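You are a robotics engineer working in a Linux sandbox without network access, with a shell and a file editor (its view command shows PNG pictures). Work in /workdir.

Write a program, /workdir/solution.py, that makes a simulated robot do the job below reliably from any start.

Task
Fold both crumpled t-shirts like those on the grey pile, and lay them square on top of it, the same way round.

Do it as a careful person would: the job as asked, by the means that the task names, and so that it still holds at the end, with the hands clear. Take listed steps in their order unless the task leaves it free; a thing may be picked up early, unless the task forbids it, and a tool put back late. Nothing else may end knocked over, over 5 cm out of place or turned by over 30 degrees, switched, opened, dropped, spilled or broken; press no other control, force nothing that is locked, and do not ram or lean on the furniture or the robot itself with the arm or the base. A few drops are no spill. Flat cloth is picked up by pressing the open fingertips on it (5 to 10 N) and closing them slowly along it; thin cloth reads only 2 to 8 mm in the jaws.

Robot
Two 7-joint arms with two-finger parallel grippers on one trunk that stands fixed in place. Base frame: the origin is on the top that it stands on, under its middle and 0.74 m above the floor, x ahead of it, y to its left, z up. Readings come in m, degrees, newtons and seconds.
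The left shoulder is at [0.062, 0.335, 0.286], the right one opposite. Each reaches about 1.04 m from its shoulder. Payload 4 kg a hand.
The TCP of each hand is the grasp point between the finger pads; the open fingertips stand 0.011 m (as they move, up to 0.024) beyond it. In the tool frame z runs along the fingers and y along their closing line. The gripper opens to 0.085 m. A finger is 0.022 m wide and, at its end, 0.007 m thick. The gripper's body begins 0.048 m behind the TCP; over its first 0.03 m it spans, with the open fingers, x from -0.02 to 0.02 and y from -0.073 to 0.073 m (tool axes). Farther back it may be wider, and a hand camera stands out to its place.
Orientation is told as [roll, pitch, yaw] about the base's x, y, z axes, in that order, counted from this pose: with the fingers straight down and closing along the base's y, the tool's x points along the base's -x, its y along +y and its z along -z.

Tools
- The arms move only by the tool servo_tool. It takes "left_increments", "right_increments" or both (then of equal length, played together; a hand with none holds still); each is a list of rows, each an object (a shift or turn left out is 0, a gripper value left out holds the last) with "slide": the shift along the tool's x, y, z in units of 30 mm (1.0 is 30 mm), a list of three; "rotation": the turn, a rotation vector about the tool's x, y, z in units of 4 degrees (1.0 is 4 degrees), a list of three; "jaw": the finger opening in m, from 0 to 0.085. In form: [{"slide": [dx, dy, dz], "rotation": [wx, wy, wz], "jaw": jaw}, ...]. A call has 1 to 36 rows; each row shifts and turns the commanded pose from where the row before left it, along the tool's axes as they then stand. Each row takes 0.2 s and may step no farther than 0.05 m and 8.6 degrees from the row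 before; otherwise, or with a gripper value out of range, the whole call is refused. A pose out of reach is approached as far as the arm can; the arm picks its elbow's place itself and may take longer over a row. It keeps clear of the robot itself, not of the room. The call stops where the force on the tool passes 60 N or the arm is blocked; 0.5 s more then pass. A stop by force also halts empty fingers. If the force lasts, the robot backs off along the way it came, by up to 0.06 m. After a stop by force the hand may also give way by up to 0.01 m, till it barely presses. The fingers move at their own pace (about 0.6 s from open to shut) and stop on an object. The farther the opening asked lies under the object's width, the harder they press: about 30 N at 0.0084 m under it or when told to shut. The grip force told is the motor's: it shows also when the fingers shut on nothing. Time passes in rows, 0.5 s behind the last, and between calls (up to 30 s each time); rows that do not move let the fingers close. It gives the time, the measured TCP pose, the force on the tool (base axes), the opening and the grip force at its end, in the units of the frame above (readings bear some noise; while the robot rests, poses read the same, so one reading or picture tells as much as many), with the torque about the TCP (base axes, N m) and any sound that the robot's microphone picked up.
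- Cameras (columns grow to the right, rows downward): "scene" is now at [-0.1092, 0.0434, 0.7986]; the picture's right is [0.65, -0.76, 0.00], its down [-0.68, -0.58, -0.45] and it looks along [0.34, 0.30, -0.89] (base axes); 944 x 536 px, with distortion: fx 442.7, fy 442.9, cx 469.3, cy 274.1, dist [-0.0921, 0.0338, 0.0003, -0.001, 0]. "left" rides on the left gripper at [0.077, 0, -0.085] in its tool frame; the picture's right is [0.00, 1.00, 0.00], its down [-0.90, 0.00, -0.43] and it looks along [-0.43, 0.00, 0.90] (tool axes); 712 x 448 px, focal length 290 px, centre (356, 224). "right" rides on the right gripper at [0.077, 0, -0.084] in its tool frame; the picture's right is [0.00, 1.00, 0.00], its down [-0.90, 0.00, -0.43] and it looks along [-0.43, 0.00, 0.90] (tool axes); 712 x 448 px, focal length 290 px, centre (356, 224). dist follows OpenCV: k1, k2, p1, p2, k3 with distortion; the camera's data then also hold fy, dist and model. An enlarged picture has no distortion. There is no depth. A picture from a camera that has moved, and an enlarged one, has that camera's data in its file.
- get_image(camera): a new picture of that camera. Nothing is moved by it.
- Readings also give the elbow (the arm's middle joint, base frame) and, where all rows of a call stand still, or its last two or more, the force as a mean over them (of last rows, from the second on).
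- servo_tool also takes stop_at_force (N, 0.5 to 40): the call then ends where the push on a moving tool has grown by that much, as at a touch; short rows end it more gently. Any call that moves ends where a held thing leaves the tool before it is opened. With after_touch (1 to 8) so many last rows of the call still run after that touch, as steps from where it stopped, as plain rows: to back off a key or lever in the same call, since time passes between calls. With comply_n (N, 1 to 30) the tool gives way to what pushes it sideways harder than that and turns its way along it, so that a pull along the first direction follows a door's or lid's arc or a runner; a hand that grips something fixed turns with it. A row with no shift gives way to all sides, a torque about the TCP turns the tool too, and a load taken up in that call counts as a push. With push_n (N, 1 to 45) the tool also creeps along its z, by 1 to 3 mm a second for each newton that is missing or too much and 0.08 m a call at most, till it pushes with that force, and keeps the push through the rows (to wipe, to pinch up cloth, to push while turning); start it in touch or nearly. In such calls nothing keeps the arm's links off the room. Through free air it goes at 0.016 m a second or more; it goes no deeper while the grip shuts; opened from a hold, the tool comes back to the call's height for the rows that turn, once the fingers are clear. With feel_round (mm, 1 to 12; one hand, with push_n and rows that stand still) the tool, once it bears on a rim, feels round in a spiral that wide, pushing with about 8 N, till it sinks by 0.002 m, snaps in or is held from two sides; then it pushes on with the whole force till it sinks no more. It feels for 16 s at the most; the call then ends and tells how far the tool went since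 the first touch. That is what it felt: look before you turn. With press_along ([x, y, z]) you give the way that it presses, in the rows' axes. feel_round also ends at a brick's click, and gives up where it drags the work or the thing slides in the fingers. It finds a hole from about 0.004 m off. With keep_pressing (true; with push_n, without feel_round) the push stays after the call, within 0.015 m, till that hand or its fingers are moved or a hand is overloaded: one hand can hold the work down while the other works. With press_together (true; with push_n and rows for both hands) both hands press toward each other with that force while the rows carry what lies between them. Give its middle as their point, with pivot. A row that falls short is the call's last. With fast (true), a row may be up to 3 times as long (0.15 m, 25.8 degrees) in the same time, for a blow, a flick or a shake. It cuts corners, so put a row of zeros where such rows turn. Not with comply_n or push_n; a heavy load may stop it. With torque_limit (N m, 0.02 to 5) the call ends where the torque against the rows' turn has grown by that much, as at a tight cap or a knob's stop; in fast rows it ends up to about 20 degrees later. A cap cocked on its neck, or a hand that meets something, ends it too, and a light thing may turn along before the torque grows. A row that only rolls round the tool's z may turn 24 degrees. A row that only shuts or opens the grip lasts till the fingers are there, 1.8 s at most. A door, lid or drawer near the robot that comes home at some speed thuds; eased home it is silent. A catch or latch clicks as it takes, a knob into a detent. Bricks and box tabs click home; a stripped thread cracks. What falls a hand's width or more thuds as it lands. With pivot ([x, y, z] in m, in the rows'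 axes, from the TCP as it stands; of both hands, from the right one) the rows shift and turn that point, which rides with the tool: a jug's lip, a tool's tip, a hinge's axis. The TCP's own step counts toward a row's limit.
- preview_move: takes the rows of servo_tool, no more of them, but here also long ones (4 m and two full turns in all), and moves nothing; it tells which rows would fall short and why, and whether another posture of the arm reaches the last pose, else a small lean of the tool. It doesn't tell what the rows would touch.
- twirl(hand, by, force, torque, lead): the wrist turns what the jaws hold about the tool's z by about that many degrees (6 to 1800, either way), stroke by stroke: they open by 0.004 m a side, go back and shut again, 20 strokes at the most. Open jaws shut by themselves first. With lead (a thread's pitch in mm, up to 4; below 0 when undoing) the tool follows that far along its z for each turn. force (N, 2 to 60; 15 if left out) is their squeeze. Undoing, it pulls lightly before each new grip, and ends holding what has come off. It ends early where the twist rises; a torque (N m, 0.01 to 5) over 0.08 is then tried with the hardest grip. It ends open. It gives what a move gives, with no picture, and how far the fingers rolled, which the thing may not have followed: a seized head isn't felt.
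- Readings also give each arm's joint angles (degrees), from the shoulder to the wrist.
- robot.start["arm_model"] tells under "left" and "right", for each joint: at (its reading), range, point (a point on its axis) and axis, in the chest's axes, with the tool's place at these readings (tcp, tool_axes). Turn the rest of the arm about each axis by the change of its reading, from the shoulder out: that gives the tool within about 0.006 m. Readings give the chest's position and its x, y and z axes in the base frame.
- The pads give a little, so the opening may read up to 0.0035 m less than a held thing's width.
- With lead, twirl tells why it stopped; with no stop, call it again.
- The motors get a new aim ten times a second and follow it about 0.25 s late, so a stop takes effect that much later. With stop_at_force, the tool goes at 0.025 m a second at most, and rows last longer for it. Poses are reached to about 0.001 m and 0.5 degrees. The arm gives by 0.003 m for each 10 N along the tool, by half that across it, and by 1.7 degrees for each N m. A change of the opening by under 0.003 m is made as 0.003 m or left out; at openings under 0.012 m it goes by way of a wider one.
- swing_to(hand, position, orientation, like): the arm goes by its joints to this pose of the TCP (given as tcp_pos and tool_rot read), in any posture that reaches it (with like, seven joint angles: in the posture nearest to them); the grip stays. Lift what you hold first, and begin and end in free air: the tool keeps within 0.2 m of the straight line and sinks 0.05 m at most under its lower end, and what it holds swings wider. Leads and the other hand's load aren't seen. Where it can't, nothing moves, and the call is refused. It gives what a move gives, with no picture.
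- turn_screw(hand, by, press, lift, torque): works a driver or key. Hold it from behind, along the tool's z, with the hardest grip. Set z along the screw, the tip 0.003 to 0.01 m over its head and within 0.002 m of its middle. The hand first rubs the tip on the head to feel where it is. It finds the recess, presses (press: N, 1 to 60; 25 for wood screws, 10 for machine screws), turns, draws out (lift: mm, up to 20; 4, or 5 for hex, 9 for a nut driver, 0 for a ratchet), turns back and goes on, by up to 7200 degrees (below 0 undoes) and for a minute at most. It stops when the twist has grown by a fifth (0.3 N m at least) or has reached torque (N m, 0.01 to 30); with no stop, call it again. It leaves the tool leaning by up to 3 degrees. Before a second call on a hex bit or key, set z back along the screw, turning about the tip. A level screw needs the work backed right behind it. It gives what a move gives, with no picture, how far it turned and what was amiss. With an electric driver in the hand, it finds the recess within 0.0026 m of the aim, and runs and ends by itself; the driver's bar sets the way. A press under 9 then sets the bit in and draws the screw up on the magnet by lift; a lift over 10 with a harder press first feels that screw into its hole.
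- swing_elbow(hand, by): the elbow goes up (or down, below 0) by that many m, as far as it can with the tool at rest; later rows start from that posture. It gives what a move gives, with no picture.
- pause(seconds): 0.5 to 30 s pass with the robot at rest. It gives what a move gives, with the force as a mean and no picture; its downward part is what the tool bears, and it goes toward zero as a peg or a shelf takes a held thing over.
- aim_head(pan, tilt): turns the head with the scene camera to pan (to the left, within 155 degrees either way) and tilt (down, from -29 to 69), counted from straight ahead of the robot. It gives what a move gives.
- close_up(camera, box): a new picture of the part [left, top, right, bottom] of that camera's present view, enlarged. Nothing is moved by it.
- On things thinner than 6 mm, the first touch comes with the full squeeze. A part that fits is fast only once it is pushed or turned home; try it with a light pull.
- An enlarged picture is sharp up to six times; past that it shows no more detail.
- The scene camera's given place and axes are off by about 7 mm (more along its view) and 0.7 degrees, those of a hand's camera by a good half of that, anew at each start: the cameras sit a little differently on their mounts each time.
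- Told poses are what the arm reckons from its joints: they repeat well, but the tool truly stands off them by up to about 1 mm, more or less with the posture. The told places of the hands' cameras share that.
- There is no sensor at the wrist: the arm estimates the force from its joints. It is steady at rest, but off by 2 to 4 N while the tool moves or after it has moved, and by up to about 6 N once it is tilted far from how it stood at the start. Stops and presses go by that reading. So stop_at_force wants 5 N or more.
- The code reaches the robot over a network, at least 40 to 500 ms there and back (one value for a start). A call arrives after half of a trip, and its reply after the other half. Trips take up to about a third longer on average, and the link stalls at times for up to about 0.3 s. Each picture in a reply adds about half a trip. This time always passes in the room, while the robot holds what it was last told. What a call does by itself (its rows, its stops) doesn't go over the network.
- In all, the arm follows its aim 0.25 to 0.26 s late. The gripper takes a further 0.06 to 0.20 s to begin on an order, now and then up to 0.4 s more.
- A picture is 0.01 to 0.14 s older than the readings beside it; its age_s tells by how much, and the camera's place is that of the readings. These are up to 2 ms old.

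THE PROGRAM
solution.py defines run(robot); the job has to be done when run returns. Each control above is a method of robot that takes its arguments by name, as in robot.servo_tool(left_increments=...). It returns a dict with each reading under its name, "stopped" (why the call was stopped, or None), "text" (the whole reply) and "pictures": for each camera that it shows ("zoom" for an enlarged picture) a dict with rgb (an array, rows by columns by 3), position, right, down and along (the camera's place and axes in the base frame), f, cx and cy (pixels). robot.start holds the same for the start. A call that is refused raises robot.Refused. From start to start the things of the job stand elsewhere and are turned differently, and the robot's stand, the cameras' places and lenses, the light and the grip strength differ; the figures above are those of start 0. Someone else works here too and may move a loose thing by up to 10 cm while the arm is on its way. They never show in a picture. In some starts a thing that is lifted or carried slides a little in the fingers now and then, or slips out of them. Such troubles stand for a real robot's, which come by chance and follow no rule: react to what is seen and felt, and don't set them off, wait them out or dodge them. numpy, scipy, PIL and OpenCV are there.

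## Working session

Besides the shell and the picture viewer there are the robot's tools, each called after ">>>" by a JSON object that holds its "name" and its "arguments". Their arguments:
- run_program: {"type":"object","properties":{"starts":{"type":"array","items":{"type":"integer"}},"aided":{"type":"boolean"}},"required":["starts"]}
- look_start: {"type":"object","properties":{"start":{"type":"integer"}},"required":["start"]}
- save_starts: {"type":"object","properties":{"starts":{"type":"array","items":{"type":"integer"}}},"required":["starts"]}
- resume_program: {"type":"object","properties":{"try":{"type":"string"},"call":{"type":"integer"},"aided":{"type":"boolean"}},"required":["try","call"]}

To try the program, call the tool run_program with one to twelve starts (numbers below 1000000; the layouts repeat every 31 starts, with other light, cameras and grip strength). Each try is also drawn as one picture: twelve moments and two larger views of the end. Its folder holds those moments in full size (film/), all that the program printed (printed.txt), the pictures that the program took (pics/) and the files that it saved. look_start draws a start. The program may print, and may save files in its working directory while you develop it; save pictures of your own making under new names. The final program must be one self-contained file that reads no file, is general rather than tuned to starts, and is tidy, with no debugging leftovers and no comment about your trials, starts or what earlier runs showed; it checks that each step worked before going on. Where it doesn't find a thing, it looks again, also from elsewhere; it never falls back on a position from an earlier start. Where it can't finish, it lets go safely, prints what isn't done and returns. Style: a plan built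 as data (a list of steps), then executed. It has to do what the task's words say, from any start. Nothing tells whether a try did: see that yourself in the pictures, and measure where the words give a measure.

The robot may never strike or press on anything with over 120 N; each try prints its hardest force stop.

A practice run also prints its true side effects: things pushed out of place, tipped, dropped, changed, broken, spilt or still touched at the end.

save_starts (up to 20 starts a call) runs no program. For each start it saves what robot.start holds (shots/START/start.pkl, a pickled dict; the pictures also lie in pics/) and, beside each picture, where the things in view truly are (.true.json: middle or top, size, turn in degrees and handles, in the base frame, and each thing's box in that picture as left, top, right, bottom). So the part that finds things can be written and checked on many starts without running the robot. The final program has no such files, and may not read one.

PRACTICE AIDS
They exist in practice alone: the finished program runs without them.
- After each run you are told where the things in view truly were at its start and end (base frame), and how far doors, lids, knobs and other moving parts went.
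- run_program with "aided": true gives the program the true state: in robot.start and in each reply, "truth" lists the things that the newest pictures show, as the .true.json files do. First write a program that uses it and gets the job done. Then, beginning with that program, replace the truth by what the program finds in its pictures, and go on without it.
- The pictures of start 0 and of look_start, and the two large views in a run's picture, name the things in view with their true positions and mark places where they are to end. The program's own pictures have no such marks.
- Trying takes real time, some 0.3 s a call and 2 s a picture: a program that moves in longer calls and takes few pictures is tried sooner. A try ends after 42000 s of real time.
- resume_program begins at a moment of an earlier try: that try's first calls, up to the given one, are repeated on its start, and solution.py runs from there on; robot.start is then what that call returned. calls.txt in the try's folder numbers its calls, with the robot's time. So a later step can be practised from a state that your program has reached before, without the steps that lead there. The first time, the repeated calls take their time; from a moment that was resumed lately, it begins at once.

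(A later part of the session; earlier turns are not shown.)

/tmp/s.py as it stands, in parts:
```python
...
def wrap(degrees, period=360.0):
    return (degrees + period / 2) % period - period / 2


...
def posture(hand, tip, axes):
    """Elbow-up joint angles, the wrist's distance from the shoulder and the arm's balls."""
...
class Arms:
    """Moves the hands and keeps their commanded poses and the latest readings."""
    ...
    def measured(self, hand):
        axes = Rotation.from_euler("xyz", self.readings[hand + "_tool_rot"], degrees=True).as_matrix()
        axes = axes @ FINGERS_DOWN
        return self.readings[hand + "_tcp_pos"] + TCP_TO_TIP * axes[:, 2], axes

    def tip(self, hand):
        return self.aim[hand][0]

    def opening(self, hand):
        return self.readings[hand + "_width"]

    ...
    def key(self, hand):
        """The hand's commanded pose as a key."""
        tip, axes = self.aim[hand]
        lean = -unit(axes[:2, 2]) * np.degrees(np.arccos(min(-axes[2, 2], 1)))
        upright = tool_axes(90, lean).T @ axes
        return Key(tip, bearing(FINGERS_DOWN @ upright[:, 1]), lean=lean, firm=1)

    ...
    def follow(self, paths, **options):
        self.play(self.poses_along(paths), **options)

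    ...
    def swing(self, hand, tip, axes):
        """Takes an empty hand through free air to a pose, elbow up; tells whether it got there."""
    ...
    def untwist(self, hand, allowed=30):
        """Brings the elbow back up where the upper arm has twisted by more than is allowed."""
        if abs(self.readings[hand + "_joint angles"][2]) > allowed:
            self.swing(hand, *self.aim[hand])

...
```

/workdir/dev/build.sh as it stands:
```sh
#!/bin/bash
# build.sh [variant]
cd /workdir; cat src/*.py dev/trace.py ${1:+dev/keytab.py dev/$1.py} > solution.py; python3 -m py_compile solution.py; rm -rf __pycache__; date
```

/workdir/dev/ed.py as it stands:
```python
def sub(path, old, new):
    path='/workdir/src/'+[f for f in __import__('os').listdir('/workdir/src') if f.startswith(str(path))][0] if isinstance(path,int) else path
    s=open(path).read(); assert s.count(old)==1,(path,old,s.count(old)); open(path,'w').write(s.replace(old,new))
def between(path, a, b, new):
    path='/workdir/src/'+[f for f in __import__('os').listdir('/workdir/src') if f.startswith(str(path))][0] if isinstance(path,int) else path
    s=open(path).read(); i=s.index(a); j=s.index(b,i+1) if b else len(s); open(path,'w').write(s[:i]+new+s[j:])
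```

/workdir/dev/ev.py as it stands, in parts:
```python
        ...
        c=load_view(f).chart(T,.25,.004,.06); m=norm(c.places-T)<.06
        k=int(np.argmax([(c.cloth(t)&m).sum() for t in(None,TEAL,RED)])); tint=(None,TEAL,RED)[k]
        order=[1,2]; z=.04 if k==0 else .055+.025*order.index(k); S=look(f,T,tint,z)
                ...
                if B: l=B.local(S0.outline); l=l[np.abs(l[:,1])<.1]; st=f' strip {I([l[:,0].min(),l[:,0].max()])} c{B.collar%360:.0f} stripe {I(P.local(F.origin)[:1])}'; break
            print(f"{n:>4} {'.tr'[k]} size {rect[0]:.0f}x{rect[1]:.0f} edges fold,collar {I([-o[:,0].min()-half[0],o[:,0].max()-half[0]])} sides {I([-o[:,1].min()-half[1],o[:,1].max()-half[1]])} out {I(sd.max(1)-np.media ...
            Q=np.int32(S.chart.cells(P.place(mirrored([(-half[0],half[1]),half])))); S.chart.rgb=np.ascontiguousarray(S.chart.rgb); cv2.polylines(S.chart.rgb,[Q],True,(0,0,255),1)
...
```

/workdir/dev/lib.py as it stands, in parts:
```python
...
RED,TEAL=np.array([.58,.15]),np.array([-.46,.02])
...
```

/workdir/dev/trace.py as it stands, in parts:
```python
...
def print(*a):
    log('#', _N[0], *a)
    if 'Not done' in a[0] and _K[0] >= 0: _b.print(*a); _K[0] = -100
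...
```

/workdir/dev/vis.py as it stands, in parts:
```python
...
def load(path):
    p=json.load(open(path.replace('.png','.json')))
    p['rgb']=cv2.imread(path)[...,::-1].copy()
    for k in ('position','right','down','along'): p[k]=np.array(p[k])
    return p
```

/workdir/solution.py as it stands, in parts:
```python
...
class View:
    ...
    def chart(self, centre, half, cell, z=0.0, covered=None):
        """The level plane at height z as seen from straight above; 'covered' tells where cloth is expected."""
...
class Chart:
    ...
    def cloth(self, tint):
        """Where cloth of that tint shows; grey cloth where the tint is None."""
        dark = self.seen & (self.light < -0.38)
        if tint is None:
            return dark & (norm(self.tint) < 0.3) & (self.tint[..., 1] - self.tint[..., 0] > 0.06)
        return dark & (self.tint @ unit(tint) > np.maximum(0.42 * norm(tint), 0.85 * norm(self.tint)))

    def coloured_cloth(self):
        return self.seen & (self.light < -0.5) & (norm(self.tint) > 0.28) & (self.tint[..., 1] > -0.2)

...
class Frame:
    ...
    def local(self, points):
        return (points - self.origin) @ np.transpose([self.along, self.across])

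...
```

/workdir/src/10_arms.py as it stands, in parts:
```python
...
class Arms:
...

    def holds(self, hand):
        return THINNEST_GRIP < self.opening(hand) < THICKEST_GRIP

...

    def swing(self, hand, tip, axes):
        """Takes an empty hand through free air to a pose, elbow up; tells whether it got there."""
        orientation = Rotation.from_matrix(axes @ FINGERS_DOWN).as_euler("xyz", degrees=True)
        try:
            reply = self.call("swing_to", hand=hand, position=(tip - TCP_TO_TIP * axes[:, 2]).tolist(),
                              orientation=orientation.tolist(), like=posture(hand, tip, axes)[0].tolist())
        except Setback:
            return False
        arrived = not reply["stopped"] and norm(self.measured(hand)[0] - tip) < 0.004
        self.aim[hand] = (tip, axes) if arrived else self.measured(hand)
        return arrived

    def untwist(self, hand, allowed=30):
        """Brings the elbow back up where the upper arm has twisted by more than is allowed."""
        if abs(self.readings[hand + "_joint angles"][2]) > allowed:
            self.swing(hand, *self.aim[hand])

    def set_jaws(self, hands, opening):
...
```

```bash
cd /workdir && export OMP_NUM_THREADS=1; sed -i 's/abs(dist-.45)>.005/abs(dist-.45)>.008/' dev/ev.py; python3 - <<'E'
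import json,glob,numpy as np
for n in (451,454):
    o=[]
    for j in sorted(glob.glob(f'/workdir/runs/048_start{n}/pics/*_[lr]*.json')):
        p=json.load(open(j)); g=np.array(p['along'])*.9659-np.array(p['down'])*.2588; dist=-p['position'][2]/g[2]
        if .41<dist<.49: o.append(j.split('/')[-1][:5]+' %.3f'%dist)
    print(n,o)
E
```

```text
451 ['049_l 0.451', '314_l 0.450', '316_l 0.450', '326_l 0.451', '337_l 0.450', '341_l 0.451', '361_r 0.450', '530_r 0.450', '532_r 0.450', '538_r 0.449', '558_r 0.449', '560_r 0.449', '566_r 0.449', '570_l 0.451']
454 ['000_r 0.441', '049_l 0.451', '222_l 0.450', '224_l 0.450', '234_l 0.450', '245_l 0.451', '251_r 0.450', '272_r 0.449', '421_r 0.450', '423_r 0.449', '429_r 0.450', '449_r 0.449', '451_r 0.450', '457_r 0.450', '461_l 0.450', '468_l 0.450', '470_l 0.450']
```

```bash
cd /workdir && export OMP_NUM_THREADS=1; python3 - <<'E'
exec(open('dev/ed.py').read())
sub(10,'''    def swing(self, hand, tip, axes):
        """Takes an empty hand through free air to a pose, elbow up; tells whether it got there."""
''','''    def swing(self, hand, tip, axes, share=1.0):
        """Takes a hand through free air to a pose, by that share into the elbow-up posture; tells if it got there."""
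        joints = posture(hand, tip, axes)[0]
        joints += (1 - share) * wrap(self.readings[hand + "_joint angles"] - joints)
''')
sub(10,"like=posture(hand, tip, axes)[0].tolist())","like=joints.tolist())")
sub(10,'''        """Brings the elbow back up where the upper arm has twisted by more than is allowed."""
        if abs(self.readings[hand + "_joint angles"][2]) > allowed:
            self.swing(hand, *self.aim[hand])
''','''        """Brings the elbow back up where the upper arm has twisted by more than is allowed, in stages if need be."""
        if self.twist(hand) > allowed and not self.swing(hand, *self.aim[hand]):
            for share in (1 / 3, 1 / 2, 1):
                self.swing(hand, *self.aim[hand], share)
''')
sub(10,'''    def holds(self, hand):''','''    def twist(self, hand):
        return abs(self.readings[hand + "_joint angles"][2])

    def holds(self, hand):''')
E
cat > dev/v10.py <<'E'
def variant(robot):
    A=Arms(robot); A.walls=[(np.array([-1.,0]),.305)]; h='left'; p=lambda:_b.print(A.measured(h)[0],A.readings[h+'_joint angles'],A.readings[h+'_elbow'],A.opening(h))
    p(); A.untwist(h); p(); k=A.key(h)
    for y,z in((.7,.3),(.45,.06)): A.follow({h:[replace(k,tip=np.array([k.tip[0],y,z]))]}); p()
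E
dev/build.sh v10
```

```text
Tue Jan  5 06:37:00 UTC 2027
```

>>> {"name": "resume_program", "arguments": {"try": "048_start449", "call": 42}}

```text
start 449: the program ran to its end; ended at 190 s after 6 calls; force stops 0; side effects: red tee is still touched; picture: runs/049_start449/film.png
truly, at the start (base frame, m): red t-shirt middle [0.271, -0.025, 0.026], its own corners (two of the hem, then the upper outer ends) [[0.252, -0.025, 0.001], [0.303, -0.068, 0.001], [0.335, -0.095, 0.005], [0.184, 0.023, 0.001]], the middle of its top edge [0.309, -0.134, 0.001], 24% lying open; teal t-shirt middle [0.308, 0.588, 0.026], its own corners (two of the hem, then the upper outer ends) [[0.323, 0.576, 0.001], [0.307, 0.641, 0.001], [0.297, 0.682, 0.005], [0.35, 0.498, 0.001]], the middle of its top edge [0.341, 0.698, 0.001], 24% lying open; folded grey t-shirt middle [0.328, 0.875, 0.031], turned 91.0 degrees; folded grey t-shirt middle [0.329, 0.884, 0.01], turned 89.0 degrees
truly, at the end (base frame, m): red t-shirt middle [-0.167, 0.761, 0.098], its own corners (two of the hem, then the upper outer ends) [[-0.196, 0.679, 0.018], [-0.192, 0.863, 0.002], [-0.168, 0.87, 0.001], [-0.172, 0.687, 0.285]], the middle of its top edge [-0.116, 0.712, 0.075], 17% lying open; teal t-shirt middle [0.308, 0.588, 0.026], its own corners (two of the hem, then the upper outer ends) [[0.323, 0.576, 0.001], [0.307, 0.641, 0.001], [0.297, 0.682, 0.005], [0.35, 0.498, 0.001]], the middle of its top edge [0.341, 0.698, 0.001], 24% lying open
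[-0.161  0.929  0.52 ] [38.9, -38.4, 93.1, 41.4, 57.3, 93.1, 80.5] [-0.1321, 0.5, 0.6199] 0.0031
[-0.161  0.93   0.52 ] [39.0, -38.4, 93.1, 41.2, 57.3, 93.2, 80.6] [-0.132, 0.501, 0.619] 0.0031
[-0.161  0.699  0.3  ] [-22.5, -44.8, 61.5, 118.0, 56.4, 60.4, 58.2] [-0.2129, 0.2259, 0.5882] 0.0031
crash
```

```bash
cd /workdir && export OMP_NUM_THREADS=1; cat src/*.py > solution.py; cut -c1-260 $(ls -d runs/049*)/log.txt; python3 - <<'E'
s=open('dev/ev.py').read()
s=s.replace("k=int(np.argmax([(c.cloth(t)&m).sum() for t in(None,TEAL,RED)])); tint=(None,TEAL,RED)[k]",
"cc=c.coloured_cloth()&m; tint=np.median(c.tint[cc],0) if cc.sum()>.3*m.sum() else None; k=0 if tint is None else 1+int(tint[0]>0)")
s=s.replace("""            print(f"{n:>4}""","""            bl=ndimage.binary_opening(np.any([S.chart.cloth(t) for t in(None,TEAL)[:k]],0),iterations=3); bl=P.local(S.chart.places[bl]); by=np.maximum(bl-o.max(0),o.min(0)-bl).max(1); st=' peep %d %d'%(((by>.015)&(by<.025)).sum()*4,((by>.012)&(by<.022)).sum()*4)
            print(f"{n:>4}""")
open('dev/ev.py','w').write(s)
E
(python3 dev/ev.py '044*' '046*' '047*' | grep -v "moved\|peep 0 0" > /tmp/e1 &) ; python3 dev/ev.py '048*' > /tmp/e2; grep "45[147] \|441" /tmp/e2; echo; grep -v "moved\|peep 0 0" /tmp/e2; sleep 20; cat /tmp/e1; python3 - <<'E'
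import cv2,numpy as np,glob,json
def near(n):
    o=[]
    for j in sorted(glob.glob(f'/workdir/runs/048_start{n}/pics/*_[lr]*.json')):
        p=json.load(open(j)); g=np.array(p['along'])*.9659-np.array(p['down'])*.2588
        if abs(-p['position'][2]/g[2]-.45)<.005: o.append(j[:-4]+'png')
    return o
fs=near(441)[-12:]+near(451)[-8:-3:2]+near(454)[-11:-5:2]
ims=[]
for f in fs: im=cv2.imread(f)[:300,206:506].copy(); cv2.putText(im,f[23:26]+f[31:-4],(3,14),0,.5,(255,255,0),1); ims.append(im)
cv2.imwrite('/workdir/dev/b.png',np.vstack([np.hstack(ims[i:i+6]) for i in (0,6,12)]))
E
```

```text
#  REFUSED swing_to the robot refused a move: it found no way there; nothing moved {'position': array([-0.16,  0.92,  0.54]), 'like': array([-112.63,   25.01,    0.  ,   39.85,   -4.61,   83.1 ,  101.55])}
[2] swing_t r8/272 t185.5  l0: [-0.161  0.93   0.52 ] F[-2  0 -2] w0.0031 q[ 39 -38  93  41  57  93  81]
#  REFUSED swing_to the robot refused a move: it found no way there; nothing moved {'position': array([-0.16,  0.92,  0.54]), 'like': array([-36.82,  -6.7 ,  46.55,  40.52,  26.35,  88.15,  91.07])}
#  REFUSED swing_to the robot refused a move: it found no way there; nothing moved {'position': array([-0.16,  0.92,  0.54]), 'like': array([-112.63,   25.01,    0.  ,   39.85,   -4.61,   83.1 ,  101.55])}
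[5] servo_t r18/293 t188.3  l8: [-0.161  0.699  0.3  ] F[-4  0 -1] w0.0031 q[-22 -45  62 118  56  60  58]
[6] servo_t r15/308 t190.2 stopped in row 1 (left hand): the arm was blocked (upper arm on something outside); the commanded pose is now the measured one l9: [-0.166  0.696  0.301] F[-3 -1 -1] w0.0031 q[-23 -44  61 118  57  61  58]
# Traceback (most recent call last):
  File "solution.py", line 1915, in run
    try: (variant(robot) if 'variant' in globals() else _run0(robot))
          ~~~~~~~^^^^^^^
  File "solution.py", line 1940, in variant
    for y,z in((.7,.3),(.45,.06)): A.follow({h:[replace(k,tip=np.array([k.tip[0],y,z]))]}); p()
                                   ~~~~~~~~^^^^^^^^^^^^^^^^^^^^^^^^^^^^^^^^^^^^^^^^^^^^^^^
  File "solution.py", line 385, in follow
    self.play(self.poses_along(paths), **options)
    ~~~~~~~~~^^^^^^^^^^^^^^^^^^^^^^^^^^^^^^^^^^^^
  File "solution.py", line 362, in play
    raise Setback(reply["stopped"] or "a pose was out of reach")
<run_path>.Setback: stopped in row 1 (left hand): the arm was blocked (upper arm on something outside); the commanded pose is now the measured one

# 6 r308 end
 441 t size 194x228 edges fold,collar  -1  -1 sides  -6  12 out   2   7 print   6 turn 7 peep 0 0
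 441 r size 202x212 edges fold,collar  -1 -17 sides  12   2 out  12   3 print  11 turn 2 peep 280 608
 451 r size 186x225 edges fold,collar -14  10 sides 171 -174 out   0   0 print -171 turn 2 peep 0 0
 454 r size 192x212 edges fold,collar  -4  -6 sides -12  15 out  38   9 print  21 turn 1 peep 0 0
 457 r size 186x209 edges fold,collar  -7 -13 sides   1  -4 out   5   9 print  -1 turn -3 peep 0 0

 441 r size 202x212 edges fold,collar  -1 -17 sides  12   2 out  12   3 print  11 turn 2 peep 280 608
 458 r size 178x216 edges fold,collar  -4  -9 sides  -6  -5 out   3   3 print   3 turn 2 peep 0 48
```

View /workdir/dev/b.png

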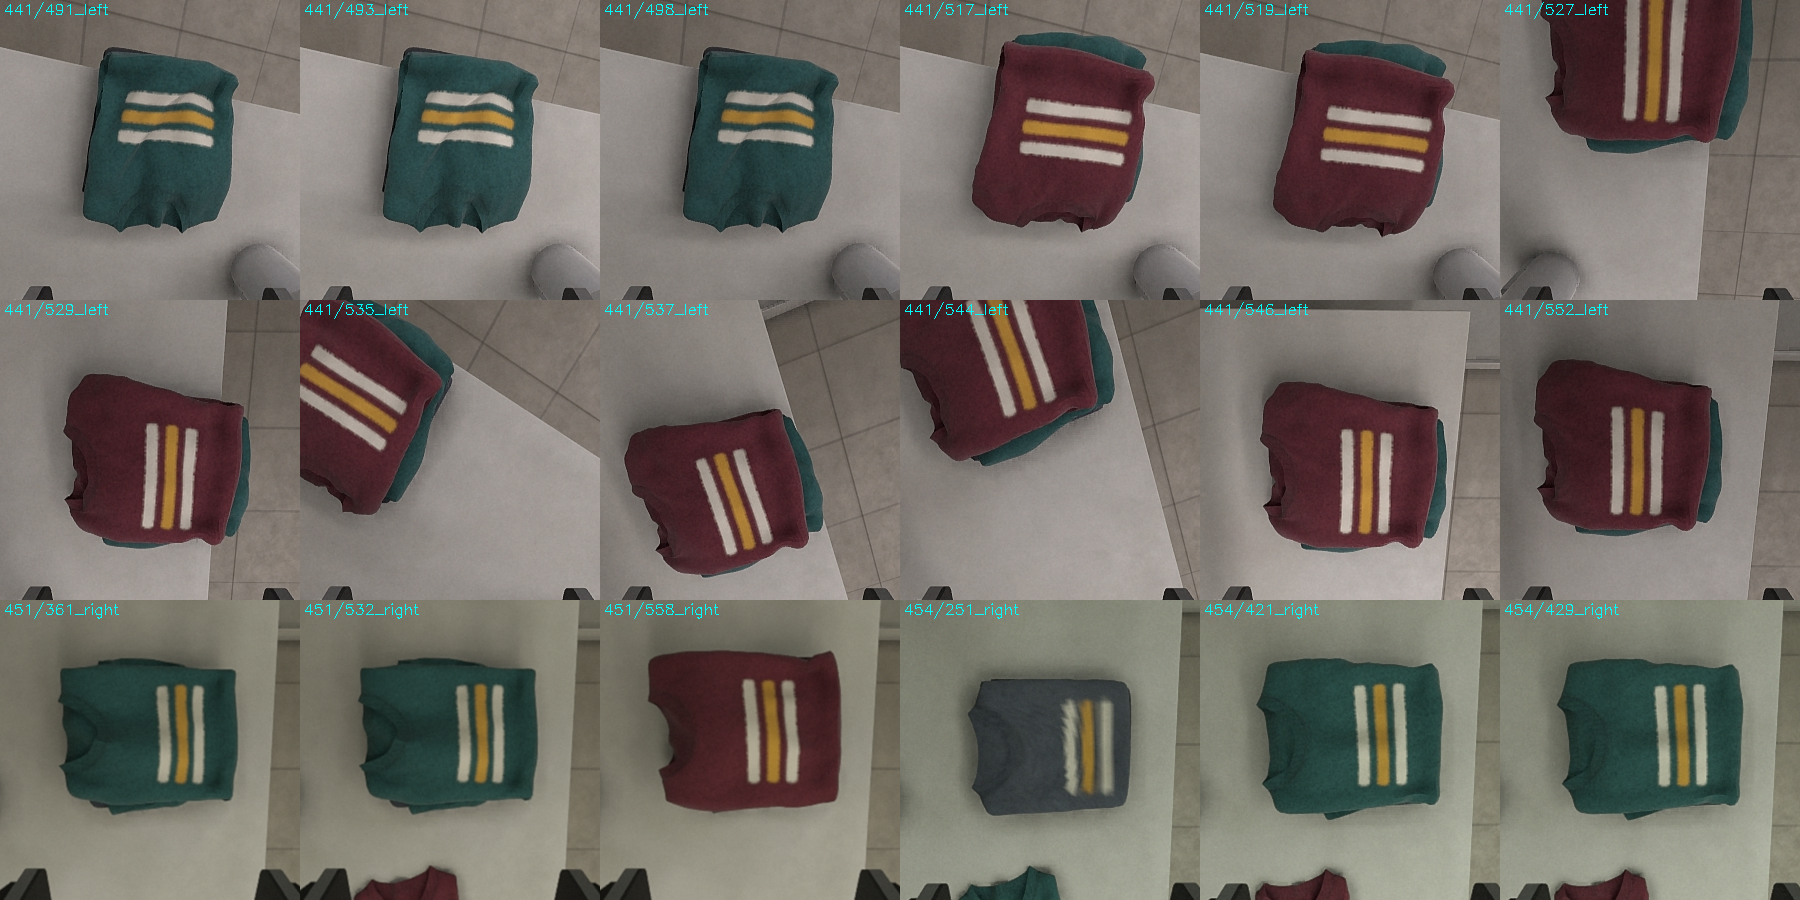

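```bash
cd /workdir; ls; diff <(cat src/*.py) bak/solution_048.py; wc -l src/*.py
```

```text
bak
dev
pics
runs
shots
solution.py
src
start0
318,320d317
<     def twist(self, hand):
<         return abs(self.readings[hand + "_joint angles"][2])
< 
392,395c389,390
<     def swing(self, hand, tip, axes, share=1.0):
<         """Takes a hand through free air to a pose, by that share into the elbow-up posture; tells if it got there."""
<         joints = posture(hand, tip, axes)[0]
<         joints += (1 - share) * wrap(self.readings[hand + "_joint angles"] - joints)
---
>     def swing(self, hand, tip, axes):
>         """Takes an empty hand through free air to a pose, elbow up; tells whether it got there."""
399c394
<                               orientation=orientation.tolist(), like=joints.tolist())
---
>                               orientation=orientation.tolist(), like=posture(hand, tip, axes)[0].tolist())
407,410c402,404
<         """Brings the elbow back up where the upper arm has twisted by more than is allowed, in stages if need be."""
<         if self.twist(hand) > allowed and not self.swing(hand, *self.aim[hand]):
<             for share in (1 / 3, 1 / 2, 1):
<                 self.swing(hand, *self.aim[hand], share)
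---
>         """Brings the elbow back up where the upper arm has twisted by more than is allowed."""
>         if abs(self.readings[hand + "_joint angles"][2]) > allowed:
>             self.swing(hand, *self.aim[hand])
    8 src/00_head.py
  453 src/10_arms.py
  202 src/20_sight.py
  245 src/25_shirt.py
  148 src/30_moves.py
  157 src/35_eyes.py
  218 src/40_places.py
  436 src/50_job.py
 1867 total
```

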